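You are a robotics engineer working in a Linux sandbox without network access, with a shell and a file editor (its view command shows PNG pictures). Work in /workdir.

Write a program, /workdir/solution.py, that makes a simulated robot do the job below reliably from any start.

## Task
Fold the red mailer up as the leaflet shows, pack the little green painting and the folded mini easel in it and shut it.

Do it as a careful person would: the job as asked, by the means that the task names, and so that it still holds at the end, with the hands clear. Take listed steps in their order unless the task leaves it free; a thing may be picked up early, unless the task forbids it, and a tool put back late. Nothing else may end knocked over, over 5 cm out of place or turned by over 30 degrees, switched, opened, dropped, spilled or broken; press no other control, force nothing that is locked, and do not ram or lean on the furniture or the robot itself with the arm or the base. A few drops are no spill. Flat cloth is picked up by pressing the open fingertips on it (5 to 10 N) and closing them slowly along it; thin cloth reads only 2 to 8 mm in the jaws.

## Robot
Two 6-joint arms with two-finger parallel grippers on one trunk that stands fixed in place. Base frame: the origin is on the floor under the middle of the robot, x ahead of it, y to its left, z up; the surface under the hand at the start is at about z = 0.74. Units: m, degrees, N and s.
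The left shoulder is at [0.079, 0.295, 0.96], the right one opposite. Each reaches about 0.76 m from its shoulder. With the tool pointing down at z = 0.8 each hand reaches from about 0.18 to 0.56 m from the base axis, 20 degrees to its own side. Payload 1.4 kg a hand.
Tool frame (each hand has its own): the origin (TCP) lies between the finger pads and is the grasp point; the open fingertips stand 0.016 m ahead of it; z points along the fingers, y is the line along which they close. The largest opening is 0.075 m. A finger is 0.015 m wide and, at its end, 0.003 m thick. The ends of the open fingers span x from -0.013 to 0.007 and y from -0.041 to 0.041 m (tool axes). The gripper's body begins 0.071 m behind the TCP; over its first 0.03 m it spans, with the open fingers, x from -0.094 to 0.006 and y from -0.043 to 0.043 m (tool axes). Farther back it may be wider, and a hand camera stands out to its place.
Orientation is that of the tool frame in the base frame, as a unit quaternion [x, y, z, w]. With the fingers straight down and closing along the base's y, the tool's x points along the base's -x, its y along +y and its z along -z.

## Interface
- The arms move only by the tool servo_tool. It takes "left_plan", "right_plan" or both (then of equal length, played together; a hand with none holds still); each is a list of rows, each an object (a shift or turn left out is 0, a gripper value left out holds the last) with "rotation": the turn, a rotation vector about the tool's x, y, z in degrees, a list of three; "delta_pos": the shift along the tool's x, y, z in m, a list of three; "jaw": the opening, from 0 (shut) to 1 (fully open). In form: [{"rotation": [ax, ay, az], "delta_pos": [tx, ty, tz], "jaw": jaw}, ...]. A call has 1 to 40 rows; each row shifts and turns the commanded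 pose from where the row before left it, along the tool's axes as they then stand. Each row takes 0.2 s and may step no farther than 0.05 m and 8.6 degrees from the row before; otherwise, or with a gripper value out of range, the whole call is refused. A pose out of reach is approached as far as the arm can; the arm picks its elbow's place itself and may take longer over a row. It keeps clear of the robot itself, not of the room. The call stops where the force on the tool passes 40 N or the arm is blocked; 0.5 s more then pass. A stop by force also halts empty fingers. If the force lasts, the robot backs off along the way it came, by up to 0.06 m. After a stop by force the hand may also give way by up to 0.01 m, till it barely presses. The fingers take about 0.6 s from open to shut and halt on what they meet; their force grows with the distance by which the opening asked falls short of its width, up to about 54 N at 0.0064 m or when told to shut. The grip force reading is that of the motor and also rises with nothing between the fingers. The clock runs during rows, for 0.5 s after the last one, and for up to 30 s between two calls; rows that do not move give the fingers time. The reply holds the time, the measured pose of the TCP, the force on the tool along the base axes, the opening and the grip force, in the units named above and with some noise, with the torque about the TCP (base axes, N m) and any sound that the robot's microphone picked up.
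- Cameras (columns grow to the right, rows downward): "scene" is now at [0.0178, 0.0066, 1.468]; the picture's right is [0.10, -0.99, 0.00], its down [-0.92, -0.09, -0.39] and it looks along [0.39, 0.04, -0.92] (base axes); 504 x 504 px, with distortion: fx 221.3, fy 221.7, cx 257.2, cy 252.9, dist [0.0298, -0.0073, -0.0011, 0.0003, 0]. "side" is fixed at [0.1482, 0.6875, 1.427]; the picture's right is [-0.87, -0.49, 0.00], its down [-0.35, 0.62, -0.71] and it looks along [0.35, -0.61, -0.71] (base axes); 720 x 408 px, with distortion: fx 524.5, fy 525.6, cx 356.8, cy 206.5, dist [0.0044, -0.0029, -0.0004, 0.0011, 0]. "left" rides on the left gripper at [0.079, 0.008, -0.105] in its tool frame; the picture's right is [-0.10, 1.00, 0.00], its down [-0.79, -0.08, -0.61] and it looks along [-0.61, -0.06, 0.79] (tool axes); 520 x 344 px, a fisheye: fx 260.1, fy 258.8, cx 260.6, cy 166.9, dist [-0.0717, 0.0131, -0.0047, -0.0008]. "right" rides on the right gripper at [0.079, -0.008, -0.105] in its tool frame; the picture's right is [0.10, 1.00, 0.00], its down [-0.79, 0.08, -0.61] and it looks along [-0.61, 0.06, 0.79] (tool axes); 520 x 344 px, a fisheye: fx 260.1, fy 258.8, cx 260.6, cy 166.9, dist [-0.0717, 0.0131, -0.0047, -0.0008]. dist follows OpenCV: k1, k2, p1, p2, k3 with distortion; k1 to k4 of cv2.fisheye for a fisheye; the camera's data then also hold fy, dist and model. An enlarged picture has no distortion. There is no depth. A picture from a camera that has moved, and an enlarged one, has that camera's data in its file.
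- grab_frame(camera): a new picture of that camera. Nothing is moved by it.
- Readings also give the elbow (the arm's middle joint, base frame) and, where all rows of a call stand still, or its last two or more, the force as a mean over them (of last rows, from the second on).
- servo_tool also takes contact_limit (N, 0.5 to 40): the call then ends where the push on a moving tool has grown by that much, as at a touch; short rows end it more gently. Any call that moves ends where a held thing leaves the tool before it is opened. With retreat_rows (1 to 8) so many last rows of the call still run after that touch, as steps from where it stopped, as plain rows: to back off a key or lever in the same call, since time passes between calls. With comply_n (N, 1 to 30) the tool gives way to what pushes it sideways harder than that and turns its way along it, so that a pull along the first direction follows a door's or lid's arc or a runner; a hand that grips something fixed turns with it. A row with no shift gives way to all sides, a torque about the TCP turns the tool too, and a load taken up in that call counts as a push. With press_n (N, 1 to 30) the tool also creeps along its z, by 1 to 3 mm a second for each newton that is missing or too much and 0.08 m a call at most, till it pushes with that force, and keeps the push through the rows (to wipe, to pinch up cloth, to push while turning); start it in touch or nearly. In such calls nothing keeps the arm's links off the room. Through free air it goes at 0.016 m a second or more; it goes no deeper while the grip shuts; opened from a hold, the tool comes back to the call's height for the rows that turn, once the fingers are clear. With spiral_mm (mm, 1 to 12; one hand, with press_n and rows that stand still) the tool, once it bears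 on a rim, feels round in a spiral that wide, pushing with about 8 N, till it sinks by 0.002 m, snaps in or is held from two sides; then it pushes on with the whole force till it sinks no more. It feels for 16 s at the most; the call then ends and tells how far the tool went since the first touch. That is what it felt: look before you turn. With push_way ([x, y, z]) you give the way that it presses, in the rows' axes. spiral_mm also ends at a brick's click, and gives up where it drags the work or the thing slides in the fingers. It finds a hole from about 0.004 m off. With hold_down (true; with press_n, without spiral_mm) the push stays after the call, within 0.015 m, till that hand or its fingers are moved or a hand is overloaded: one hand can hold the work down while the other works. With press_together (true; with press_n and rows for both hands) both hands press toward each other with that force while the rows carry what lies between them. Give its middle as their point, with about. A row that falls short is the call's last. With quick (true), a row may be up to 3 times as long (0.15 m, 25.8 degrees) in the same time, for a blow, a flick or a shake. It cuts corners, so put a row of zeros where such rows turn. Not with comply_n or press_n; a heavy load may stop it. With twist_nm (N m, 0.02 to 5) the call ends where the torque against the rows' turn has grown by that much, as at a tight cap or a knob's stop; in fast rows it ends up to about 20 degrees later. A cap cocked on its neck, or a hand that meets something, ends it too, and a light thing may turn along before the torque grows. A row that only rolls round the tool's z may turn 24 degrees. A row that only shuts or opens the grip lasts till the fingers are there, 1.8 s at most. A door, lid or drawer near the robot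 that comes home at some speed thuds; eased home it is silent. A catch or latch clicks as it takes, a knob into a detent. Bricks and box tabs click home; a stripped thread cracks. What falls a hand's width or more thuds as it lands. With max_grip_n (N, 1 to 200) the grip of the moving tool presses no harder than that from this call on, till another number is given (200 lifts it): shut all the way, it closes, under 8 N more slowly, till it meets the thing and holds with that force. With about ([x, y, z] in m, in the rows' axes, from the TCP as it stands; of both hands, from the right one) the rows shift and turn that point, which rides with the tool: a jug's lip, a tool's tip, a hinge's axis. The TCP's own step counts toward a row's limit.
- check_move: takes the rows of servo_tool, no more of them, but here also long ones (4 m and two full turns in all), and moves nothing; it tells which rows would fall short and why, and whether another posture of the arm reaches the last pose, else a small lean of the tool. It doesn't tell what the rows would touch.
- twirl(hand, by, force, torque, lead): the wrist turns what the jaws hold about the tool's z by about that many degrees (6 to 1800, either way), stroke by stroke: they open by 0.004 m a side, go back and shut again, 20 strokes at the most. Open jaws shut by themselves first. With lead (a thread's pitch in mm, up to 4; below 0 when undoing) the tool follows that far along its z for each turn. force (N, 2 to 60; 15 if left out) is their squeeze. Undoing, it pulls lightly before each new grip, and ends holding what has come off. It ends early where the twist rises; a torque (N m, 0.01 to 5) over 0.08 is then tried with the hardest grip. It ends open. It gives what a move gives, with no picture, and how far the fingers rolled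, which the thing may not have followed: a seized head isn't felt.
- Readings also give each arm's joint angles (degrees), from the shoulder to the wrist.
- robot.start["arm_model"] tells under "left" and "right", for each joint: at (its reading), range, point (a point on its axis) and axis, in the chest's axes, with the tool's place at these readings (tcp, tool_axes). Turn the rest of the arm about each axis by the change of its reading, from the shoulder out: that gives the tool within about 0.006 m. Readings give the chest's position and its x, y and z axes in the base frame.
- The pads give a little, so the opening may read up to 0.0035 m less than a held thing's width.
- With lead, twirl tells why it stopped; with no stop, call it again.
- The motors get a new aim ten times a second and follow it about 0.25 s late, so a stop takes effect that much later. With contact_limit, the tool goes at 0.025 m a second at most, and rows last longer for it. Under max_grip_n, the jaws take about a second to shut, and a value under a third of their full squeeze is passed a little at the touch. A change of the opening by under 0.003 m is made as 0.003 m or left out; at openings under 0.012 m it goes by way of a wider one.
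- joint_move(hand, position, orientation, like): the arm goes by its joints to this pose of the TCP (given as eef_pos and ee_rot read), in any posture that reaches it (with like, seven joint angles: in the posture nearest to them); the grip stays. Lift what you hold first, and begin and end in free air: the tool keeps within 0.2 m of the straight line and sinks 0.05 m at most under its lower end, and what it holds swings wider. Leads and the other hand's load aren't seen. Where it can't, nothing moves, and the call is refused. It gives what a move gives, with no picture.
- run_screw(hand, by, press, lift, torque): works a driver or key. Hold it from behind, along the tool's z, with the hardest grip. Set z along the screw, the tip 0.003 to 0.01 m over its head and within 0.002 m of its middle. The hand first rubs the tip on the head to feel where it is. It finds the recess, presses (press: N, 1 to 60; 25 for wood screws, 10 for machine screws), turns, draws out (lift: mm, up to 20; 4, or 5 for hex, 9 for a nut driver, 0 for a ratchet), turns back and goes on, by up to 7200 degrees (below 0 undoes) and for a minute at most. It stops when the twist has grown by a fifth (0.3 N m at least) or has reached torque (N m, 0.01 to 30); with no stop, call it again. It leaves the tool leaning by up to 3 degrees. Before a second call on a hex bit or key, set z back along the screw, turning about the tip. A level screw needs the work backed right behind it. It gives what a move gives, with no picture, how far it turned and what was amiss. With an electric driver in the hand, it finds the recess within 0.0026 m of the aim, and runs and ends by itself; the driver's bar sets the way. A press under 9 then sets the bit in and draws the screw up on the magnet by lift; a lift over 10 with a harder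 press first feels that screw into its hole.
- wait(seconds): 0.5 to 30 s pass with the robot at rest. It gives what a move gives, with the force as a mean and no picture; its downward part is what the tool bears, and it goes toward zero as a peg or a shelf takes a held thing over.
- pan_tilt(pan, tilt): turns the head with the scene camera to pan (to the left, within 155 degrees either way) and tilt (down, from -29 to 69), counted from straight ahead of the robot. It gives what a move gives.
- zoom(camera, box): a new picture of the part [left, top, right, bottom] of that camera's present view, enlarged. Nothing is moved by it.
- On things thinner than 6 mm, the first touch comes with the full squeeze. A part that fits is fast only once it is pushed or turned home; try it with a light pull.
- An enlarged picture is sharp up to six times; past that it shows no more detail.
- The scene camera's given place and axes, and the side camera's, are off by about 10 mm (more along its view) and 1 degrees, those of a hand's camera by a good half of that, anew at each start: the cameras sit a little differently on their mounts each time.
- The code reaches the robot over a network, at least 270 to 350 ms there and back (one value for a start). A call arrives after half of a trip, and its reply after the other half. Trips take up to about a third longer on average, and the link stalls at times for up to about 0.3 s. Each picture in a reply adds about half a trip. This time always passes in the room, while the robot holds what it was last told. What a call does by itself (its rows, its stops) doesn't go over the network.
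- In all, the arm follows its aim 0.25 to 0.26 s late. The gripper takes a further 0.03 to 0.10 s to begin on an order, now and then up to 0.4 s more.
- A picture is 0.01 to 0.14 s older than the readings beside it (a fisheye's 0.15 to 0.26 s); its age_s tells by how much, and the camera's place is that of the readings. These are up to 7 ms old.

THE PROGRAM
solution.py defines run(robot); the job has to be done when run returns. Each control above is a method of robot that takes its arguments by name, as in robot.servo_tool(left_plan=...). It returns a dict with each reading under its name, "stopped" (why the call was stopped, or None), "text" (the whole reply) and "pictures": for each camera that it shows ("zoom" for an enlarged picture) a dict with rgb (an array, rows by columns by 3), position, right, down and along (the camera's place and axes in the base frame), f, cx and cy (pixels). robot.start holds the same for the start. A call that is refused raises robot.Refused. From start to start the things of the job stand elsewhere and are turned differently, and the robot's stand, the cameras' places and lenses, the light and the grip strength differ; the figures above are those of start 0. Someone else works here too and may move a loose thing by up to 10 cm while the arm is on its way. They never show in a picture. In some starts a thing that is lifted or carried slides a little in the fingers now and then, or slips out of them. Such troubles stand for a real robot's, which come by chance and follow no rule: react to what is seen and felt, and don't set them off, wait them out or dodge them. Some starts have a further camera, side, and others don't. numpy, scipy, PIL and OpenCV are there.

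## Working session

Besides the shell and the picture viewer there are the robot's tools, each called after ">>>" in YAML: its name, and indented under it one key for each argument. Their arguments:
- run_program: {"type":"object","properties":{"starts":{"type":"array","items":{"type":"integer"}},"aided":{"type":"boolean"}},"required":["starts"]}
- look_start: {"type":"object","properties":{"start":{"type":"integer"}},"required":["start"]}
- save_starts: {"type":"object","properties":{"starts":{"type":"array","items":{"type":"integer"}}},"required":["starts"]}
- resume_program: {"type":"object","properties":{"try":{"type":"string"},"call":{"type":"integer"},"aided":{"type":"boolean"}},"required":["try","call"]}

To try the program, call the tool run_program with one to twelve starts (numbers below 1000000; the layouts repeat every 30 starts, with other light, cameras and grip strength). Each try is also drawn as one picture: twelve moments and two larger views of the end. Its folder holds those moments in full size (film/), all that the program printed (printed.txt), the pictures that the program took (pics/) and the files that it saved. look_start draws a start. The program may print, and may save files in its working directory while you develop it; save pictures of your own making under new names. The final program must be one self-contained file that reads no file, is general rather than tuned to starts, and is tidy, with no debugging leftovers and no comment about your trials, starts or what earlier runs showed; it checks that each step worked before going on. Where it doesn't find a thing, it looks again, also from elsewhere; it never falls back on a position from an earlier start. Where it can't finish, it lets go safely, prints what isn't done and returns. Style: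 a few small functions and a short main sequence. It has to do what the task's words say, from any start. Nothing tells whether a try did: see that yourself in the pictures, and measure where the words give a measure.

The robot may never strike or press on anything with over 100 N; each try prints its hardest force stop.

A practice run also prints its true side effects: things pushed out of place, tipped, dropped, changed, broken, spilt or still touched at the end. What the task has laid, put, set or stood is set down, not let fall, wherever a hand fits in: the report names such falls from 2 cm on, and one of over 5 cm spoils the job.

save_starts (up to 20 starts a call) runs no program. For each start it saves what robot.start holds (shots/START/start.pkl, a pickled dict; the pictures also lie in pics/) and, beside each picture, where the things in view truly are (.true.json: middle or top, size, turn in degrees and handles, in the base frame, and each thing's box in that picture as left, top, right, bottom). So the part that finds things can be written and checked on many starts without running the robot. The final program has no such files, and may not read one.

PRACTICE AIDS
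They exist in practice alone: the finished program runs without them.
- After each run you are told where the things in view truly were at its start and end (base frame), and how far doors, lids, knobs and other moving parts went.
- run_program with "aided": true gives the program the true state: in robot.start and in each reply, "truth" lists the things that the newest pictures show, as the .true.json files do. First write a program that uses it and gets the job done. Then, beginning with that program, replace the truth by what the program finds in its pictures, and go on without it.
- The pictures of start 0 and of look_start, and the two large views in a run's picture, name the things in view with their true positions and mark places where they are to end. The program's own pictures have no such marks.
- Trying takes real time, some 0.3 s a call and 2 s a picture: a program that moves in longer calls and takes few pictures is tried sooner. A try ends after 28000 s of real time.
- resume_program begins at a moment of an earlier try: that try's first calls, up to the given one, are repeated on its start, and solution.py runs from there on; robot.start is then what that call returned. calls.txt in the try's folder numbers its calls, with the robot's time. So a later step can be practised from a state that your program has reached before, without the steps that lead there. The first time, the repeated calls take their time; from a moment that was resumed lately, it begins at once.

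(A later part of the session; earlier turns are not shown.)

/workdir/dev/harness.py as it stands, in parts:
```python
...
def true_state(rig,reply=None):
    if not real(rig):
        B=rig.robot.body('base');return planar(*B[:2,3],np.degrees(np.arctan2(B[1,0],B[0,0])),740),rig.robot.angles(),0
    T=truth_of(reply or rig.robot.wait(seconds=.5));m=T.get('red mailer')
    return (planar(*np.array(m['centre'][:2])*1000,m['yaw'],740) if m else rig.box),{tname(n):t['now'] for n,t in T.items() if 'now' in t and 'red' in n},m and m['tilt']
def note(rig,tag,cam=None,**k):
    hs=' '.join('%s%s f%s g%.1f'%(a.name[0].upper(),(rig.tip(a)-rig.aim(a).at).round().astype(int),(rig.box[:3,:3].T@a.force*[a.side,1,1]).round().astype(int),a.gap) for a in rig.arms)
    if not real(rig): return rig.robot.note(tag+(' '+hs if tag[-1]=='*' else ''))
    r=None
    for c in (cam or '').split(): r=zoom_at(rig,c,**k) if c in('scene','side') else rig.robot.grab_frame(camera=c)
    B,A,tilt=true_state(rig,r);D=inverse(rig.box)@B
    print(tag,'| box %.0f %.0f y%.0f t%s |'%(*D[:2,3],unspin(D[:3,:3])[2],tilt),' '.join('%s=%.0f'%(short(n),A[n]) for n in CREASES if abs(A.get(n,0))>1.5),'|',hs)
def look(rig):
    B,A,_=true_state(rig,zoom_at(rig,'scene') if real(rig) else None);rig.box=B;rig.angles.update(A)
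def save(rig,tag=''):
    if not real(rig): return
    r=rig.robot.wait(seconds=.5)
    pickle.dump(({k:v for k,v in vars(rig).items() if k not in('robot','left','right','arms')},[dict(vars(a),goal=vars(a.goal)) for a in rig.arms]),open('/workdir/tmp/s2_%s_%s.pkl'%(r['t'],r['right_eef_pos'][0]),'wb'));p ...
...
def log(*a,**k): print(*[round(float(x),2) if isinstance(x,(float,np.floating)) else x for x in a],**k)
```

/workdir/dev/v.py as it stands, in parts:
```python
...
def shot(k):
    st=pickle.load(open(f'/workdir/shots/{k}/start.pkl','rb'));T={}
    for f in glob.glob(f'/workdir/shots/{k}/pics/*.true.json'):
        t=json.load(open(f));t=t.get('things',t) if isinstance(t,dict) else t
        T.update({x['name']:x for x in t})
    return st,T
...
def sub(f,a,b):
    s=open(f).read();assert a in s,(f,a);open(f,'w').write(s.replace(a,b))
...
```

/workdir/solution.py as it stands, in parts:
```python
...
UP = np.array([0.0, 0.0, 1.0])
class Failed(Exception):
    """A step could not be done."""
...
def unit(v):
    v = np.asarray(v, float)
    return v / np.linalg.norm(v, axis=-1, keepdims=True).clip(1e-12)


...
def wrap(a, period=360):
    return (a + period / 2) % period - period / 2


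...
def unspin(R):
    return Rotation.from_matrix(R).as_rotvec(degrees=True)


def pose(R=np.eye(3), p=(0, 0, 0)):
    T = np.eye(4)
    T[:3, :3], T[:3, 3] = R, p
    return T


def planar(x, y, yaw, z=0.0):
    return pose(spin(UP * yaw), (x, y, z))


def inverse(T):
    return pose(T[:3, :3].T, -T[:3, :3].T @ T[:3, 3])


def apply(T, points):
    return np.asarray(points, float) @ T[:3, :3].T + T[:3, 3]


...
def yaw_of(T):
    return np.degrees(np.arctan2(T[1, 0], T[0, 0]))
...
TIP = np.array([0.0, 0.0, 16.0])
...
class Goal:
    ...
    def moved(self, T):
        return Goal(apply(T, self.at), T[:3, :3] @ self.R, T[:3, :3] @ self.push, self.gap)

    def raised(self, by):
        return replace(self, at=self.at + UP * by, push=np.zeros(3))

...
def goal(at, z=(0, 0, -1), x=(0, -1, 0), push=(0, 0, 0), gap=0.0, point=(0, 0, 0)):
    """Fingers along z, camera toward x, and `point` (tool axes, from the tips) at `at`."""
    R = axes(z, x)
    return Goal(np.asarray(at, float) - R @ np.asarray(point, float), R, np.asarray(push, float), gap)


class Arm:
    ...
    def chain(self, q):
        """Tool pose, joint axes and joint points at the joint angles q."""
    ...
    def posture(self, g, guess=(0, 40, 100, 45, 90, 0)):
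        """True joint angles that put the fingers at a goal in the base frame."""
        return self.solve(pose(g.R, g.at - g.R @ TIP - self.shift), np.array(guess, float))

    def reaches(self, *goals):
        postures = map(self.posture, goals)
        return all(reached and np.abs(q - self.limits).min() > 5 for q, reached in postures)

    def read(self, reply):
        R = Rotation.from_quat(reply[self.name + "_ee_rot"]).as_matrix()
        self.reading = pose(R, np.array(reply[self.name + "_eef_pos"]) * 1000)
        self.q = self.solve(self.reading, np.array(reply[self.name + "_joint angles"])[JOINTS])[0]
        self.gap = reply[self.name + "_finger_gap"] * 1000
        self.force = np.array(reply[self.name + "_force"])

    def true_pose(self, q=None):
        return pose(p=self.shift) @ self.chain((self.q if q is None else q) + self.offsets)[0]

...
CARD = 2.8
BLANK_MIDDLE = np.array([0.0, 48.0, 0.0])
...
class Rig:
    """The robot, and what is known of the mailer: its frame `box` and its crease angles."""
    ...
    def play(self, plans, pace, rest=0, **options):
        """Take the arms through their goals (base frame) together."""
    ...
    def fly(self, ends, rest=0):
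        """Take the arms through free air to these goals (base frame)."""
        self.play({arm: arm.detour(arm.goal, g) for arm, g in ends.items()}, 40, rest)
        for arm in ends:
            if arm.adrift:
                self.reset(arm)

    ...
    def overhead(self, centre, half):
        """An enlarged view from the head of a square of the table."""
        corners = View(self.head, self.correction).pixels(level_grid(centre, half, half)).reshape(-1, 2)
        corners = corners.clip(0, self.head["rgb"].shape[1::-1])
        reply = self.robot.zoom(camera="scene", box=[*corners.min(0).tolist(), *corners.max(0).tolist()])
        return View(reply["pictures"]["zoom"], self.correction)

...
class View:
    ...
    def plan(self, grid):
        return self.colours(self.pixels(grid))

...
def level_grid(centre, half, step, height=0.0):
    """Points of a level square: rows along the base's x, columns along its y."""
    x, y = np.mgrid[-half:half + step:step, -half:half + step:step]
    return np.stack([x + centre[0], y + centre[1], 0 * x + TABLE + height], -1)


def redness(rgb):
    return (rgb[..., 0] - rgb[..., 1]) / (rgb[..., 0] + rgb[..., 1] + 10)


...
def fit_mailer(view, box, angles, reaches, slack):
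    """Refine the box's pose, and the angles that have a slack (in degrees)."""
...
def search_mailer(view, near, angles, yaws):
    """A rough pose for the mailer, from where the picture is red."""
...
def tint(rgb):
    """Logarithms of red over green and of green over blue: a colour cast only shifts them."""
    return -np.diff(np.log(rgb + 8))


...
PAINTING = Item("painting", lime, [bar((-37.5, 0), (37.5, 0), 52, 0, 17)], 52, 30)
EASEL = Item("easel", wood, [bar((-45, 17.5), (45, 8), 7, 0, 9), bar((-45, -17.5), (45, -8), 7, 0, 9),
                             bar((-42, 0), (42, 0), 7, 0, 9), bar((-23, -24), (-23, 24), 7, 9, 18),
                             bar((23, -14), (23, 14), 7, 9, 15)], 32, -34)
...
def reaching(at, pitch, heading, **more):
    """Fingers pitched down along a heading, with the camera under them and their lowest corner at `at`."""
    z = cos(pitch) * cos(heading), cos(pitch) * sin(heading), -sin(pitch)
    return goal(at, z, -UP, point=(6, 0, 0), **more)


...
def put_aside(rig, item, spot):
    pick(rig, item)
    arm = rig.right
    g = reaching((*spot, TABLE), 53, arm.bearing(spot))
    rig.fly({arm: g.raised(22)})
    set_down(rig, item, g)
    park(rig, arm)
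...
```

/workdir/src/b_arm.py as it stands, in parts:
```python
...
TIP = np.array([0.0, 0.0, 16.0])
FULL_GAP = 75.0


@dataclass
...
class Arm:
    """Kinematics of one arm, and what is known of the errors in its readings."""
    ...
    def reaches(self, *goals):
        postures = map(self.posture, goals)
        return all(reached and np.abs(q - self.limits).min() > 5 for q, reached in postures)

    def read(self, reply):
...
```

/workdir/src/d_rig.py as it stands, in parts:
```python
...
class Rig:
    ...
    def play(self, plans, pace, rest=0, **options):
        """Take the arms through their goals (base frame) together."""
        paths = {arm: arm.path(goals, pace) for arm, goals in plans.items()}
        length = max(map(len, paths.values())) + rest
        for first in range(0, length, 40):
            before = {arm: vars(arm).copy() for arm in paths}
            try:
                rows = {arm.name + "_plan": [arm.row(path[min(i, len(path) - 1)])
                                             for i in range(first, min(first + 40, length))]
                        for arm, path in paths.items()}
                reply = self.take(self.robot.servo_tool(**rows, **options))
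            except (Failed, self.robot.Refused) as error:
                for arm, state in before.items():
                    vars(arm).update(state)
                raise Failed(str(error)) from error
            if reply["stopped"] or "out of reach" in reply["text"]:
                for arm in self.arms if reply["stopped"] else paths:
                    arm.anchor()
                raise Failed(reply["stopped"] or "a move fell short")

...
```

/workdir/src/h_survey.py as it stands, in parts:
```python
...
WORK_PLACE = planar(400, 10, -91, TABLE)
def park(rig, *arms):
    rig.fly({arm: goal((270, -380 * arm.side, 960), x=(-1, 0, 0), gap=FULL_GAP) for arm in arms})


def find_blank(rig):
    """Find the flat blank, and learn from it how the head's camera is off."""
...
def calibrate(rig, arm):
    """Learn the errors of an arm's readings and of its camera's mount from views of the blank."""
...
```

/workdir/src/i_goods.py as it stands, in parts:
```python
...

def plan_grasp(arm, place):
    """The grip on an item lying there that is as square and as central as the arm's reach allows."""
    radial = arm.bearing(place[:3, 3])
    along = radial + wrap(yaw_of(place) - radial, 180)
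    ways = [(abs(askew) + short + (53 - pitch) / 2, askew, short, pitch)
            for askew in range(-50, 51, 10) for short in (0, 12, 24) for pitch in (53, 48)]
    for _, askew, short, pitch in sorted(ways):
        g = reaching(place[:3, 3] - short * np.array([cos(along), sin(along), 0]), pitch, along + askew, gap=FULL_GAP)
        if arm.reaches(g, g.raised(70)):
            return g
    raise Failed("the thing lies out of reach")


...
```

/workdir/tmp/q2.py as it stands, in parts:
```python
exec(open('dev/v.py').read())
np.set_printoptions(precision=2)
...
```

>>> resume_program:
  try: "061_start7"
  call: 36
  aided: true

```text
start 7: the program crashed; ended at 171 s after 45 calls; force stops 1, the hardest at 40 N; side effects: mailer is still touched; picture: runs/063_start7/film.png
truly, at the start (base frame, m): red mailer middle [0.374, 0.071, 0.741], turned -69.0 degrees; little green painting middle [0.409, -0.216, 0.748], turned 157.0 degrees; red mailer inside top [0.378, 0.073, 0.743], turned -69.0 degrees; folded mini easel middle [0.616, -0.144, 0.749], turned -81.0 degrees; red mailer right inner wall middle [0.44, -0.099, 0.741], turned to 0.0 degrees (shut 90.0, open 0.0); red mailer front wall middle [0.294, 0.041, 0.741], turned to 0.0 degrees (shut 90.0, open 0.0); red mailer right front ear middle [0.335, -0.062, 0.741], turned to -0.0 degrees (shut 90.0, open 0.0); red mailer right wall top middle [0.428, -0.069, 0.741], turned to 0.0 degrees (shut 90.0, open 0.0); red mailer left front ear middle [0.256, 0.143, 0.741], turned to -0.0 degrees (shut 90.0, open 0.0); red mailer right outer wall middle [0.417, -0.039, 0.741], turned to -0.0 degrees (shut 90.0, open 0.0); red mailer left outer wall middle [0.332, 0.182, 0.741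], turned to -0.0 degrees (shut 90.0, open 0.0); red mailer left wall top middle [0.32, 0.212, 0.741], turned to 0.0 degrees (shut 90.0, open 0.0); red mailer left inner wall middle [0.308, 0.242, 0.741], turned to 0.0 degrees (shut 90.0, open 0.0); red mailer right back ear middle [0.493, -0.001, 0.741], turned to 0.0 degrees (shut 90.0, open 0.0); red mailer back wall middle [0.455, 0.102, 0.741], turned to -0.0 degrees (shut 90.0, open 0.0); red mailer left back ear middle [0.414, 0.204, 0.741], turned to 0.0 degrees (shut 90.0, open 0.0)
truly, at the end (base frame, m): red mailer middle [0.381, 0.047, 0.741], turned -70.0 degrees; little green painting middle [0.402, -0.426, 0.748], turned 71.0 degrees; red mailer inside top [0.385, 0.048, 0.743], turned -70.0 degrees; folded mini easel middle [0.403, -0.337, 0.749], turned -92.0 degrees; red mailer back wall middle [0.462, 0.077, 0.742], turned to 0.0 degrees (shut 90.0, open 0.0); red mailer left back ear middle [0.423, 0.179, 0.742], turned to 0.0 degrees (shut 90.0, open 0.0); red mailer right back ear middle [0.499, -0.027, 0.742], turned to 0.3 degrees (shut 90.0, open 0.0); red mailer left outer wall middle [0.34, 0.158, 0.742], turned to 0.4 degrees (shut 90.0, open 0.0); red mailer front wall middle [0.301, 0.017, 0.742], turned to 0.1 degrees (shut 90.0, open 0.0); red mailer right outer wall middle [0.422, -0.064, 0.742], turned to 0.3 degrees (shut 90.0, open 0.0); red mailer lid middle [0.541, 0.106, 0.742], turned to -0.0 degrees (shut 90.0, open 0.0); red mailer left wall top middle [0.329, 0.189, 0.742], turned to -0.0 degrees (shut 90.0, open 0.0); red mailer right wall top middle [0.434, -0.094, 0.742], turned to -0.1 degrees (shut 90.0, open 0.0); red mailer left lid wing middle [0.508, 0.199, 0.742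], turned to 0.0 degrees (shut 90.0, open 0.0); red mailer right lid wing middle [0.576, 0.014, 0.742], turned to 0.0 degrees (shut 90.0, open 0.0); red mailer left front ear middle [0.264, 0.121, 0.742], turned to 0.0 degrees (shut 90.0, open 0.0)
truly, parts that move: red mailer right inner wall turns from 90 (shut) to 0 (open) degrees: 0 at the start, 0 to 0 on the way, 0 at the end; red mailer front wall turns from 90 (shut) to 0 (open) degrees: 0 at the start, 0 to 0.1 on the way, 0.1 at the end; red mailer right front ear turns from 90 (shut) to 0 (open) degrees: -0 at the start, -0 to -0 on the way, 0 at the end; red mailer right wall top turns from 90 (shut) to 0 (open) degrees: 0 at the start, -0.1 to 0 on the way, -0.1 at the end; red mailer left front ear turns from 90 (shut) to 0 (open) degrees: -0 at the start, -0 to -0 on the way, 0 at the end; red mailer right outer wall turns from 90 (shut) to 0 (open) degrees: -0 at the start, -0 to 0.3 on the way, 0.3 at the end; red mailer left outer wall turns from 90 (shut) to 0 (open) degrees: -0 at the start, -0 to 0.4 on the way, 0.4 at the end; red mailer left wall top turns from 90 (shut) to 0 (open) degrees: 0 at the start, -0.1 to 0 on the way, -0 at the end
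painting scene [ 409.5 -204.5] 68 0.72
painting hand [ 406.5 -208.5] 68 0.7
gap 51.7 [-1.3 -0.1  3.2] [-3.2  0.6 -2.2]
down 51.7 [-4.9  3.8 14.3] [-4.   0.  -1.6]
easel scene [ 615.1 -136.9] 8 0.69
easel hand [ 613.1 -134.9] 8 0.88
gap 35.6 [-2.5 -1.2  5.3] [-2.2 -1.8 -2.7]
down 35.6 [-5.6 -1.  11.9] [-5.8  1.4 -1.5]
SAVED aside 133.4
pressed box [376.8  80.5] -69.4 tip on blank [ 0.2 39.8  2.2] lag [-5.1  2.6 -2.2] f [ 0.5  0.4 14.8]
moved box [381.3  10.4] -69.4 tip on blank [18.1 32.5  4.1] lag [-1.2 23.3 -0.3] f [-0.7  4.6  7.1]
off box [381.3   9.4] -69.4 tip on blank [39.  28.5 34.2] lag [ 2.4  1.3 -0.2] f [ 0.2  0.1 -2.1]
pressed box [381.3   9.4] -69.4 tip on blank [ 0.3 39.1  2. ] lag [-5.3  3.  -2.3] f [-0.7  0.1 22.8]
moved box [384.6  56.4] -70.4 tip on blank [-17.8  46.8   2.9] lag [ -0.6 -21.   -1.4] f [ 0.4 -4.3 11.2]
off box [384.6  60.4] -70.4 tip on blank [-31.9  52.7  33.4] lag [ 0.3 -1.8 -1. ] f [ 0.2 -0.1 -1.7]
pressed box [384.6  60.4] -70.4 tip on blank [-1.1 41.   1. ] lag [-4.3  4.5 -3.3] f [-2.9  1.  20.3]
   >> stopped in row 4 (left hand): the force on the tool passed its limit at 40 N (the readings are from after the stop); the commanded pose is now the measured one
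Traceback (most recent call last):
  File "solution.py", line 1074, in run
    k=p.moved(pose(p=d));rig.play({L:[k]},pace);slip(rig,'moved',L,W)
                         ~~~~~~~~^^^^^^^^^^^^^^
  File "solution.py", line 845, in _p
    try: return _play(s,*a,**k)
                ~~~~~^^^^^^^^^^
  File "solution.py", line 328, in play
    raise Failed(reply["stopped"] or "a move fell short")
<run_path>.Failed: stopped in row 4 (left hand): the force on the tool passed its limit at 40 N (the readings are from after the stop); the commanded pose is now the measured one
```

```bash
cd /workdir && cat > src/j_drag.py <<'E'


# ---------------------------------------------------------------- making room

def choose_work_place(rig):
    """Where the blank is to lie: before the robot, between the table's edge and what stands behind."""
    grid = level_grid((500, WORK_PLACE[1, 3]), 380, 4)[:, 65:-65]
    rgb = rig.overhead(grid.mean((0, 1)), 380).plan(grid)
    bare = np.linalg.norm(tint(cv2.blur(rgb, (3, 3))) - rig.tints["scene"], axis=-1) < 0.1
    free = cv2.medianBlur(np.uint8(bare | (redness(rgb) > 0.1)), 7).mean(1) > 0.85
    blocked, middle = grid[~free, 0, 0], apply(rig.box, BLANK_MIDDLE)[0]
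    near, far = blocked[blocked < middle - 120].max(initial=0), blocked[blocked > middle + 120].min(initial=900)
    log('near', near, 'far', far)
    place = WORK_PLACE.copy()
    place[0, 3] = np.clip(max(min(place[0, 3], far - 300), near + 100), 365, 450)
    return place


def plan_drag(rig, shift, turn):
    """An arm, and its goals for sliding the blank that way, or part of it, by an outer wall."""
    middle = pose(p=apply(rig.box, BLANK_MIDDLE))
    part = 1 / max(1, np.hypot(np.linalg.norm(shift) / 130, turn / 50))
    ways = [(arm, reaching((u, 0, CARD), 80, heading, gap=70, push=-8 * UP).moved(rig.box))
            for arm in rig.arms for u in (115, -115) for heading in (0, 180)]
    for part in part, part * 0.7, part * 0.4:
        for arm, g in sorted(ways, key=lambda way: np.linalg.norm(way[1].at + part * shift / 2 - way[0].points[1])):
            goals = [g.moved(middle @ planar(*t * shift[:2], t * turn) @ inverse(middle)) for t in np.linspace(0, part, 6)]
            if arm.reaches(g.raised(70), goals[-1].raised(70), *goals):
                return arm, goals
    raise Failed("the mailer lies out of reach")


def drag_blank(rig, place):
    """Slide the blank to its place under the open fingertips: first along, then round."""
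    for _ in range(14):
        shift, turn = apply(place, BLANK_MIDDLE) - apply(rig.box, BLANK_MIDDLE), wrap(yaw_of(place) - yaw_of(rig.box))
        distance = np.linalg.norm(shift)
        log('drag', shift[:2], turn, end=' ')
        if distance < 15 and abs(turn) < 4:
            return
        arm, goals = plan_drag(rig, 1.2 * shift + 18 * unit(shift) * (distance > 10), 1.15 * turn * (distance < 70))
        rig.fly({arm: goals[0].raised(70)})
        rig.play({arm: [goals[0].raised(6), goals[0]]}, 12)
        rig.play({arm: goals}, 20)
        log(arm.name, (goals[-1].at - goals[0].at)[:2], 'lag', apply(arm.true_pose(), TIP) - arm.goal.at, arm.force)
        rig.play({arm: [goals[-1].raised(70)]}, 20)
        park(rig, arm)
        look(rig)


def make_room(rig):
    """Put the goods aside and bring the blank square before the robot."""
    near = max(400, rig.box[0, 3] - 50)
    for item, y in ((PAINTING, -420), (EASEL, -330)):
        put_aside(rig, item, (near, y))
    drag_blank(rig, choose_work_place(rig))
E
cat >> src/h_survey.py <<'E'


def look(rig, **sought):
    """Find the mailer anew, trying for each named crease the angles given."""
    view = rig.overhead(apply(rig.box, BLANK_MIDDLE), 380)
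    box = search_mailer(view, rig.box[:3, 3], rig.angles, yaw_of(rig.box) + np.arange(-72, 73, 4))[0]
    rig.box = fit_mailer(view, box, rig.angles, (12, 6, 3), {})[0]
E
sed -i 's/^def look(rig):/def true_look(rig):/' dev/harness.py
cat > dev/g1.py <<'E'
import re
def probe(rig):
    R=rig.right
    for nm,z,x in (('vert',(0,0,-1),(-1,0,0)),('p53',(.6,0,-.8),(-1,0,0)),('side',(0,0,-1),(0,-1,0)),('p53side',(.6,0,-.8),(0,-1,0))):
        for y,h in ((0,750),(0,900),(-80,750)):
            def ok(X):
                g=goal((X,y,h),z,x);q,r=R.posture(g);T=R.chain(q-R.offsets)[0];S=inverse(R.command)@T
                t=rig.robot.check_move(right_plan=[{'delta_pos':(S[:3,3]/1000).tolist(),'rotation':unspin(S[:3,:3]).tolist()}])['text'];return 'body' not in t,t,T
            lo,hi=120,420
            for i in range(6):
                m=(lo+hi)/2
                if ok(m)[0]: hi=m
                else: lo=m
            T=ok(hi)[2];print(nm,y,h,round(hi),'cam',apply(T,(79,0,-105)),'J6',apply(T,(-44,0,-185)),ok(lo)[1][-90:].replace('\n',' '))
def run(robot):
    rig=Rig(robot);L,R=rig.left,rig.right;rig.cams=robot.start['pictures']
    find_blank(rig);rig.cams['scene']=rig.head;rig.W=rig.box@inverse(true_state(rig)[0])
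    if yaw_of(rig.box)>100: probe(rig)
    for a in rig.arms: calibrate(rig,a)
    save(rig,'cal');make_room(rig);save(rig,'room')
E
./mk2 dev/g1.py; python3 -c "exec(open('solution.py').read())"
```

```text
(no output)
```

>>> run_program:
  starts: [8,2]
  aided: true

```text
start 8: the program crashed; ended at 173 s after 154 calls; force stops 1, the hardest at 40 N; side effects: none; picture: runs/064_start8/film.png
truly, at the start (base frame, m): red mailer middle [0.522, 0.159, 0.741], turned 149.0 degrees; little green painting middle [0.355, -0.166, 0.748], turned -46.0 degrees; red mailer inside top [0.52, 0.155, 0.743], turned 149.0 degrees; folded mini easel middle [0.646, -0.095, 0.749], turned 149.0 degrees; catch beaker middle [0.335, 0.415, 0.775], turned -90.0 degrees; drain hopper middle [0.335, 0.64, 0.765], turned -90.0 degrees; thumb nut middle [0.431, 0.415, 0.757], turned -90.0 degrees; thumb nut middle [0.483, 0.415, 0.757], turned -90.0 degrees; spacer tube middle [0.529, 0.415, 0.787], turned -90.0 degrees; red mailer right inner wall middle [0.365, 0.253, 0.741], turned to 0.0 degrees (shut 90.0, open 0.0); peg board middle [0.505, 0.415, 0.753], turned -90.0 degrees; red mailer right wall top middle [0.393, 0.236, 0.741], turned to 0.0 degrees (shut 90.0, open 0.0); red mailer right front ear middle [0.472, 0.288, 0.741], turned to -0.0 degrees (shut 90.0, open 0.0); spacer tube middle [0.579, 0.415, 0.787], turned -90.0 degrees; red mailer right outer wall middle [0.421, 0.219, 0.741], turned to -0.0 degrees (shut 90.0, open 0.0)
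truly, at the end (base frame, m): red mailer middle [0.522, 0.159, 0.741], turned 149.0 degrees; little green painting middle [0.486, -0.408, 0.748], turned -105.0 degrees; red mailer inside top [0.52, 0.155, 0.743], turned 149.0 degrees; folded mini easel middle [0.646, -0.095, 0.749], turned 149.0 degrees; red mailer left lid wing middle [0.519, -0.039, 0.741], turned to 0.0 degrees (shut 90.0, open 0.0); red mailer left back ear middle [0.573, 0.03, 0.741], turned to 0.0 degrees (shut 90.0, open 0.0); red mailer left inner wall middle [0.679, 0.065, 0.741], turned to 0.0 degrees (shut 90.0, open 0.0); red mailer left wall top middle [0.652, 0.081, 0.741], turned to 0.0 degrees (shut 90.0, open 0.0); catch beaker middle [0.335, 0.415, 0.775], turned -90.0 degrees; red mailer left outer wall middle [0.624, 0.098, 0.741], turned to -0.0 degrees (shut 90.0, open 0.0); thumb nut middle [0.431, 0.415, 0.757], turned -90.0 degrees; mailer leaflet middle [0.866, 0.083, 0.873], turned -82.0 degrees; red mailer lid middle [0.435, 0.013, 0.741], turned to -0.0 degrees (shut 90.0, open 0.0); red mailer right inner wall middle [0.365, 0.253, 0.741], turned to 0.0 degrees (shut 90.0, open 0.0); red mailer back wall middle [0.478, 0.085, 0.741], turned to -0.0 degrees (shut 90.0, open 0.0); red mailer tuck flap middle [0.393, -0.057, 0.741], turned to -0.0 degrees (shut 90.0, open 0.0)
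truly, parts that move: red mailer right inner wall turns from 90 (shut) to 0 (open) degrees: 0 at the start, 0 to 0 on the way, 0 at the end; red mailer right wall top turns from 90 (shut) to 0 (open) degrees: 0 at the start, 0 to 0 on the way, 0 at the end; red mailer right front ear turns from 90 (shut) to 0 (open) degrees: -0 at the start, -0 to -0 on the way, -0 at the end; red mailer right outer wall turns from 90 (shut) to 0 (open) degrees: -0 at the start, -0 to -0 on the way, -0 at the end; red mailer right back ear turns from 90 (shut) to 0 (open) degrees: 0 at the start, 0 to 0 on the way, 0 at the end; red mailer tuck flap turns from 90 (shut) to 0 (open) degrees: -0 at the start, -0 to -0 on the way, -0 at the end; red mailer left lid wing turns from 90 (shut) to 0 (open) degrees: 0 at the start, 0 to 0 on the way, 0 at the end; red mailer lid turns from 90 (shut) to 0 (open) degrees: -0 at the start, -0 to -0 on the way, -0 at the end
0.0] degrees about the base axes)
p53side 0 750 279 cam [206.8 -79.  846.8] J6 [158.8  44.  910.8] from here; it does with the tool turned by [-8.0, 11.0, -6.0] degrees about the base axes)
p53side 0 900 125 cam [ 52.1 -79.  996.8] J6 [   4.1   44.  1060.8] from here; it does with the tool turned by [-12.0, 0.0, -9.0] degrees about the base axes)
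p53side -80 750 279 cam [ 206.8 -159.   846.8] J6 [158.8 -36.  910.8] from here; it does with the tool turned by [-8.0, 11.0, -6.0] degrees about the base axes)
view 288 376 view 191 240 view 280 377 view 267 362 view 221 290 view 295 374 view 306 413 view 206 299 
cal [ -0.3  -1.4  -1.7  -0.   -0.5  -0.2  -0.4   0.2   0.2  -2.1   2.    0.3 -11.6  -2.7   2. ] rms 0.82 [ 0.5 -0.3 -1.1  0.3]
view 254 305 view 204 230 view 218 269 view 210 238 view 169 192 view 222 279 view 229 302 view 216 266 
cal [ 4.  -2.7  1.4 -0.2  0.3 -0.1  0.4  0.5 -0.3  2.2 -0.7 -2.2 12.5 -6.6 -0.5] rms 0.77 [ 1.3  0.  -0.9 -0.3]
SAVED cal 135.1
painting scene [ 356.2 -174.4] 44 0.68
painting hand [ 352.2 -177.4] 40 0.7
gap 51.8 [-3.5 -1.5  5.1] [-2.3 -3.9 -1.3]
down 51.8 [-1.7  1.3  4.9] [-4.1  0.8 -1.5]
easel scene [ 645.7 -106.3] -120 0.72
   >> right hand out of reach, approached as far as the arm can: row 16 (row 16: the arm is stretched; short by 0.004 m and 1.0 degrees)
Traceback (most recent call last):
  File "solution.py", line 1146, in run
    save(rig,'cal');make_room(rig);save(rig,'room')
                    ~~~~~~~~~^^^^^
  File "solution.py", line 893, in make_room
    put_aside(rig, item, (near, y))
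    ~~~~~~~~~^^^^^^^^^^^^^^^^^^^^^^
  File "solution.py", line 833, in put_aside
    pick(rig, item)
    ~~~~^^^^^^^^^^^
  File "solution.py", line 801, in pick
    rig.fly({arm: plan_grasp(arm, place).raised(70)}, rest=2)
    ~~~~~~~^^^^^^^^^^^^^^^^^^^^^^^^^^^^^^^^^^^^^^^^^^^^^^^^^^
  File "solution.py", line 350, in fly
    self.play({arm: arm.detour(arm.goal, g) for arm, g in ends.items()}, 40, rest)
    ~~~~~~~~~^^^^^^^^^^^^^^^^^^^^^^^^^^^^^^^^^^^^^^^^^^^^^^^^^^^^^^^^^^^^^^^^^^^^^
  File "solution.py", line 908, in _p
    try: return _play(s,*a,**k)
                ~~~~~^^^^^^^^^^
  File "solution.py", line 328, in play
    raise Failed(reply["stopped"] or "a move fell short")
<run_path>.Failed: a move fell short

start 2: the program ran to its end; ended at 405 s after 154 calls; force stops 0; side effects: none; picture: runs/064_start2/film.png
truly, at the start (base frame, m): red mailer middle [0.495, 0.261, 0.741], turned -75.0 degrees; little green painting middle [0.464, -0.078, 0.748], turned -67.0 degrees; red mailer inside top [0.499, 0.262, 0.743], turned -75.0 degrees; folded mini easel middle [0.581, -0.082, 0.749], turned -31.0 degrees; red mailer front wall middle [0.413, 0.238, 0.741], turned to 0.0 degrees (shut 90.0, open 0.0); red mailer left front ear middle [0.384, 0.345, 0.741], turned to -0.0 degrees (shut 90.0, open 0.0); red mailer right front ear middle [0.443, 0.133, 0.741], turned to -0.0 degrees (shut 90.0, open 0.0); red mailer left outer wall middle [0.464, 0.375, 0.741], turned to -0.0 degrees (shut 90.0, open 0.0); red mailer left wall top middle [0.455, 0.407, 0.741], turned to 0.0 degrees (shut 90.0, open 0.0); red mailer right outer wall middle [0.527, 0.147, 0.741], turned to -0.0 degrees (shut 90.0, open 0.0); red mailer left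 inner wall middle [0.447, 0.438, 0.741], turned to 0.0 degrees (shut 90.0, open 0.0); red mailer right wall top middle [0.535, 0.116, 0.741], turned to 0.0 degrees (shut 90.0, open 0.0); red mailer back wall middle [0.578, 0.284, 0.741], turned to -0.0 degrees (shut 90.0, open 0.0); red mailer right inner wall middle [0.544, 0.085, 0.741], turned to 0.0 degrees (shut 90.0, open 0.0); red mailer left back ear middle [0.548, 0.39, 0.741], turned to 0.0 degrees (shut 90.0, open 0.0); catch beaker middle [0.435, 0.515, 0.775], turned -90.0 degrees
truly, at the end (base frame, m): red mailer middle [0.437, 0.002, 0.742], turned -79.0 degrees; little green painting middle [0.443, -0.416, 0.748], turned -105.0 degrees; red mailer inside top [0.441, 0.003, 0.743], turned -79.0 degrees; folded mini easel middle [0.445, -0.328, 0.749], turned -97.0 degrees; catch beaker middle [0.435, 0.515, 0.775], turned -90.0 degrees; red mailer left inner wall middle [0.402, 0.182, 0.742], turned to -0.0 degrees (shut 90.0, open 0.0); red mailer left wall top middle [0.408, 0.15, 0.742], turned to 0.7 degrees (shut 90.0, open 0.0); red mailer right front ear middle [0.375, -0.122, 0.742], turned to 0.0 degrees (shut 90.0, open 0.0); thumb nut middle [0.531, 0.515, 0.757], turned -90.0 degrees; red mailer right inner wall middle [0.473, -0.177, 0.742], turned to 0.0 degrees (shut 90.0, open 0.0); red mailer left front ear middle [0.333, 0.094, 0.742], turned to 0.3 degrees (shut 90.0, open 0.0); red mailer left outer wall middle [0.414, 0.118, 0.742], turned to 0.0 degrees (shut 90.0, open 0.0); red mailer right wall top middle [0.466, -0.146, 0.742], turned to 0.0 degrees (shut 90.0, open 0.0); thumb nut middle [0.583, 0.515, 0.757], turned -90.0 degrees; red mailer right outer wall middle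 [0.46, -0.113, 0.742], turned to -0.0 degrees (shut 90.0, open 0.0); red mailer left back ear middle [0.499, 0.126, 0.742], turned to 0.2 degrees (shut 90.0, open 0.0)
truly, parts that move: red mailer front wall turns from 90 (shut) to 0 (open) degrees: 0 at the start, 0 to 0.5 on the way, 0.5 at the end; red mailer left front ear turns from 90 (shut) to 0 (open) degrees: -0 at the start, -0 to 0.3 on the way, 0.3 at the end; red mailer right front ear turns from 90 (shut) to 0 (open) degrees: -0 at the start, -0 to -0 on the way, 0 at the end; red mailer left outer wall turns from 90 (shut) to 0 (open) degrees: -0 at the start, -0.5 to -0 on the way, 0 at the end; red mailer left wall top turns from 90 (shut) to 0 (open) degrees: 0 at the start, 0 to 1 on the way, 0.7 at the end; red mailer right outer wall turns from 90 (shut) to 0 (open) degrees: -0 at the start, -0 to -0 on the way, -0 at the end; red mailer left inner wall turns from 90 (shut) to 0 (open) degrees: 0 at the start, 0 to 0 on the way, -0 at the end; red mailer right wall top turns from 90 (shut) to 0 (open) degrees: 0 at the start, 0 to 0 on the way, 0 at the end
view 322 395 view 219 266 view 279 404 view 274 405 view 310 417 view 325 423 view 243 418 view 276 354 
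cal [ 3.9 -1.2  8.1 -0.3 -0.3 -0.9  1.2  0.6  0.1 -1.6  3.8  2.7  6.9 -2.   3.2] rms 1.05 [ 0.2 -0.5 -1.6  0.4]
view 267 283 view 198 210 view 226 274 view 226 258 view 169 194 view 249 296 view 253 324 view 209 261 
cal [-0.6 -0.9 -1.2 -0.4  1.   0.4 -0.1 -0.5  0.8 -1.2  0.8  4.   5.8 -3.4  1.3] rms 0.75 [ 0.4 -0.2 -0.6  0.4]
SAVED cal 95.4
painting scene [476.5 -79.2] 24 0.7
painting hand [473.5 -81.2] 20 0.66
gap 51.9 [-3.1 -2.6  7.1] [-3.8 -1.2 -2.3]
down 51.9 [-1.8  1.   5.9] [-6.   1.4 -2.6]
easel scene [592.5 -82.7] 60 0.67
easel hand [589.5 -85.7] 60 0.8
gap 35.4 [-3.5 -1.3  3.1] [-2.  -0.7 -3.4]
down 35.4 [-5.4  1.1 10.6] [-4.5 -0.8 -2.6]
near 336.0 far 828.0
drag [ -66.2 -263.2] -16.82 left [ -31.7 -126.1] lag [ 1.4 14.8  0.6] [0.4 4.2 9.8]
drag [ -55.9 -180.6] -29.93 left [ -38.5 -124.2] lag [ 1.4 17.6  0.9] [ 0.2  5.5 13. ]
drag [ -35.3 -106.1] -42.15 left [ -41.  -123.4] lag [ 0.2 30.4  3.6] [ 1.4  7.8 17.7]
drag [ -3.  -29.2] -49.71 left [58.1 28.2] lag [-35.3  10.7   3.2] [-8.7 -1.5 23.2]
drag [-35.  -24.7] -39.85 left [12.7 19.9] lag [-23.1   6.6   2. ] [-7.4  0.3 17. ]
drag [-35.2 -21.6] -37.59 left [10.7 19.7] lag [-17.7   5.    1.6] [-4.1 -0.6 18.5]
drag [-31.6 -17.2] -33.33 left [ 8.9 17.8] lag [-17.7   6.1   1.7] [-5.8  0.5 14.2]
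drag [-29.1 -13.6] -30.23 left [ 6.7 17.4] lag [-15.3   5.5   1.2] [-6.3 -1.5 16.4]
drag [-25.7 -11. ] -27.32 left [ 5.9 16.2] lag [-13.6   4.2   0.8] [-5.5 -0.6 15.5]
drag [-23.5  -8.8] -24.78 left [ 4.  15.4] lag [-10.    2.7   0.2] [-5.4 -0.1 15.4]
drag [-19.6  -6.6] -21.7 left [ 3.1 13.6] lag [-8.8  3.5  0.8] [-5.3  1.5  9. ]
drag [-16.4  -4.7] -19.18 left [ 2.2 12.8] lag [-8.6  4.   1. ] [-3.9  0.9  6.5]
drag [-12.8  -2.8] -16.7 left [ 1.5 12.5] lag [-7.2  3.8  0.5] [-1.5 -2.7 11.6]
drag [-8.4 -1.3] -13.87 left [18.9 14.3] lag [-20.2   2.7   1.7] [-6.7 -1.1 15.2]
SAVED room 404.4
```

```bash
cd /workdir && head -13 runs/064_start8/printed.txt | cut -c1-200; grep -v check_move runs/064_start8/calls.txt | tr '\n' ';' | sed 's/servo_tool/S/g; s/grab_frame/G/g'; ls runs/064_start8 runs/064_start8/film
```

```text
vert 0 750 172 cam [ 92.6  -0.  871. ] J6 [215.6  -0.  951. ] from here; it does with the tool turned by [-11.0, 11.0, 0.0] degrees about the base axes)
vert 0 900 125 cam [  45.7   -0.  1021. ] J6 [ 168.7   -0.  1101. ] every row is in reach
vert -80 750 172 cam [ 92.6 -80.  871. ] J6 [215.6 -80.  951. ] from here; it does with the tool turned by [-11.0, 11.0, 0.0] degrees about the base axes)
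p53 0 750 336 cam [199.8  -0.  799.4] J6 [250.2  -0.  937.2]  body; short by 0.087 m and 7.0 degrees; another posture of the arm reaches the last pose)
p53 0 900 148 cam [ 12.3  -0.  949.4] J6 [  62.7   -0.  1087.2] from here; it does with the tool turned by [-8.0, 11.0, -6.0] degrees about the base axes)
p53 -80 750 336 cam [199.8 -80.  799.4] J6 [250.2 -80.  937.2]  body; short by 0.074 m and 8.0 degrees; another posture of the arm reaches the last pose)
side 0 750 228 cam [227.8 -79.  871. ] J6 [227.8  44.  951. ] from here; it does with the tool turned by [-11.0, 11.0, 0.0] degrees about the base axes)
side 0 900 125 cam [ 124.7  -79.  1021. ] J6 [ 124.7   44.  1101. ] every row is in reach
side -80 750 228 cam [ 227.8 -159.   871. ] J6 [227.8 -36.  951. ] from here; it does with the tool turned by [-11.0, 11.0, 0.0] degrees about the base axes)
p53side 0 750 279 cam [206.8 -79.  846.8] J6 [158.8  44.  910.8] from here; it does with the tool turned by [-8.0, 11.0, -6.0] degrees about the base axes)
p53side 0 900 125 cam [ 52.1 -79.  996.8] J6 [   4.1   44.  1060.8] from here; it does with the tool turned by [-12.0, 0.0, -9.0] degrees about the base axes)
p53side -80 750 279 cam [ 206.8 -159.   846.8] J6 [158.8 -36.  910.8] from here; it does with the tool turned by [-8.0, 11.0, -6.0] degrees about the base axes)
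view 288 376 view 191 240 view 280 377 view 267 362 view 221 290 view 295 374 view 306 413 view 206 299 
1 2.8 s S;2 3.8 s joint_move;3 4.9 s joint_move;4 6.3 s pan_tilt;5 6.6 s G;6 7.8 s zoom;7 9.4 s wait;104 52.4 s S;105 52.8 s G;106 57.6 s S;107 58.0 s G;108 62.8 s S;109 63.2 s G;110 68.0 s S;111 68.4 s G;112 71.7 s S;113 72.1 s G;114 75.2 s S;115 75.6 s G;116 78.8 s S;117 79.1 s G;118 83.8 s S;119 84.2 s G;120 88.5 s S;121 90.0 s joint_move;122 96.1 s S;123 96.6 s G;124 101.3 s S;125 101.7 s G;126 106.4 s S;127 106.7 s G;128 111.4 s S;129 111.8 s G;130 115.1 s S;131 115.6 s G;132 118.7 s S;133 119.2 s G;134 122.4 s S;135 122.7 s G;136 127.6 s S;137 127.9 s G;138 132.3 s S;139 133.8 s joint_move;140 135.1 s wait;141 135.5 s zoom;142 141.2 s S;143 141.6 s G;144 145.6 s S;145 151.5 s S;146 153.3 s S;147 155.0 s S;148 159.1 s S;149 161.0 s S;150 162.6 s S;151 164.7 s S;152 167.3 s S;153 167.7 s zoom;154 173.1 s S;runs/064_start8:
calls.txt
film
film.png
pics
printed.txt
solution.py

runs/064_start8/film:
00_0s.png
01_7s.png
02_23s.png
03_33s.png
04_52s.png
05_63s.png
06_84s.png
07_96s.png
08_115s.png
09_132s.png
10_161s.png
11_173s.png
```

View /workdir/runs/064_start8/film.png

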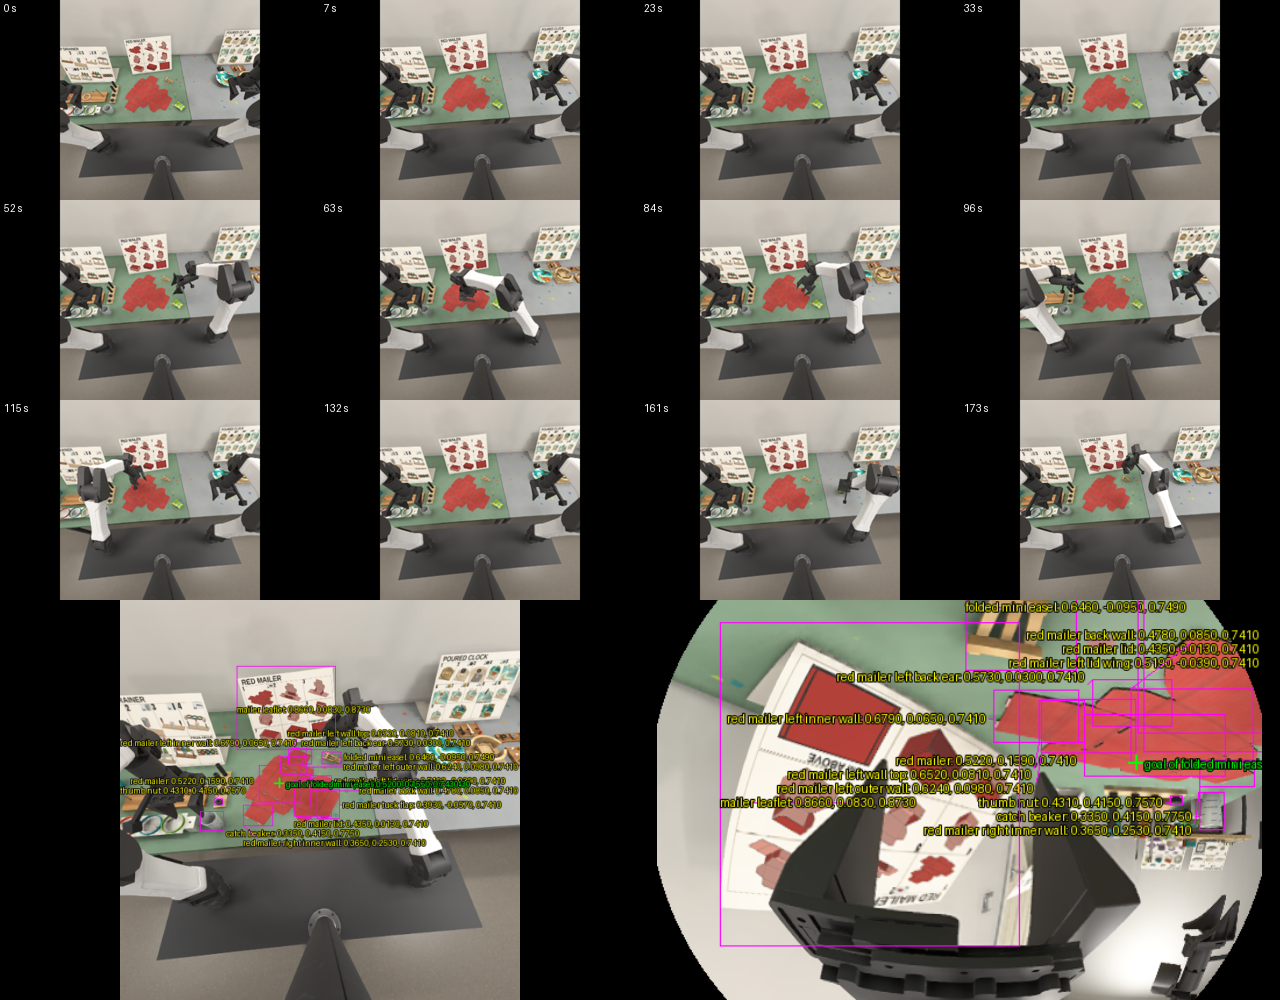

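```bash
cd /workdir && python3 - <<'E'
exec(open('dev/v.py').read())
sub('src/b_arm.py','''        postures = map(self.posture, goals)
        return all(reached and np.abs(q - self.limits).min() > 5 for q, reached in postures)
''','''        """Whether the arm gets there with its elbow bent and its camera clear of the robot's stand."""
        for q, reached in map(self.posture, goals):
            clearance = np.linalg.norm(((self.chain(q)[0] @ self.mount)[[0, 2], 3] - STAND_EDGE).clip(0))
            if not reached or np.abs(q - self.limits).min() < 5 or q[2] < 42 or clearance < 65:
                return False
        return True
''')
sub('src/b_arm.py','FULL_GAP = 75.0\n','FULL_GAP = 75.0\nSTAND_EDGE = np.array([150.0, 790.0])\n')
sub('src/i_goods.py','''    ways = [(abs(askew) + short + (53 - pitch) / 2, askew, short, pitch)
            for askew in range(-50, 51, 10) for short in (0, 12, 24) for pitch in (53, 48)]''','''    ways = [(abs(askew) + short + abs(53 - pitch) / 4, askew, short, pitch)
            for askew in range(-50, 51, 10) for short in (0, 12, 24, 32) for pitch in (53, 48, 65, 80)]''')
sub('src/i_goods.py','arm.reaches(g, g.raised(70))','arm.reaches(g, hovering(arm, g))')
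sub('src/i_goods.py','plan_grasp(arm, place).raised(70)','hovering(arm, plan_grasp(arm, place))')
sub('src/i_goods.py','def plan_grasp(','''def hovering(arm, g):
    return replace(g, at=g.at + 70 * UP - 15 * unit((g.at - arm.points[0]) * [1, 1, 0]))


def plan_grasp(''')
E
cat > tmp/q.py <<'E'
exec(open('dev/v.py').read())
for k in range(30):
    st,T=shot(k);R=Arm('right',st)
    for n,t in T.items():
        if not n.endswith(('easel','painting')) or 'goal' in n: continue
        P=planar(*np.array(t['centre'][:2])*1000,t['yaw']+90,740)
        try:
            g=plan_grasp(R,P);z=g.R[:,2];o=np.array([apply(inverse(P),g.at+6*g.R[:,0])[0],wrap(np.degrees(np.arctan2(z[1],z[0]))-yaw_of(P),180),-np.degrees(np.arcsin(z[2]))-53]).round()
            if o.any(): print(k,n[-5:],o,R.posture(g)[0].round())
        except Failed: print(k,n,'FAIL')
E
python3 tmp/q.py
```

```text
3 easel [  0. -30.  -5.] [ 12.  71.  50.  36.  54. -53.]
4 easel [-24.   0.  -5.] [24. 75. 43. 20. 98.  9.]
5 nting [ 0.  0. 12.] [ 51.  30. 125.   0.  92.   5.]
6 nting [ 0.  0. 12.] [ 28.  18. 144.  -6.  99.  20.]
8 easel [ 0.  0. -5.] [ 14.  74.  44.  30.  62. -37.]
10 easel [-0. 50. -5.] [ 25.  71.  50.  23. 114.  30.]
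11 nting [ 0. 20. -5.] [ 19.  73.  45.  29. 118.  37.]
16 nting [  0. -10.   0.] [ 11.  69.  51.  46.  56. -65.]
19 easel [ 0. 40. -5.] [ 22.  71.  50.  22. 112.  27.]
21 nting [-32.  10.  -5.] [26. 75. 44. 19. 90. -0.]
22 nting [ 0.  0. 12.] [ 58.  52.  80.  45. 115.  84.]
25 easel [  0. -30.  -5.] [ 11.  73.  46.  33.  57. -46.]
27 easel [ 0.  0. -5.] [ 31.  74.  45.  23. 109.  23.]
29 easel [  0. -20.  -5.] [ -7.  74.  43.  36.  56. -48.]
```

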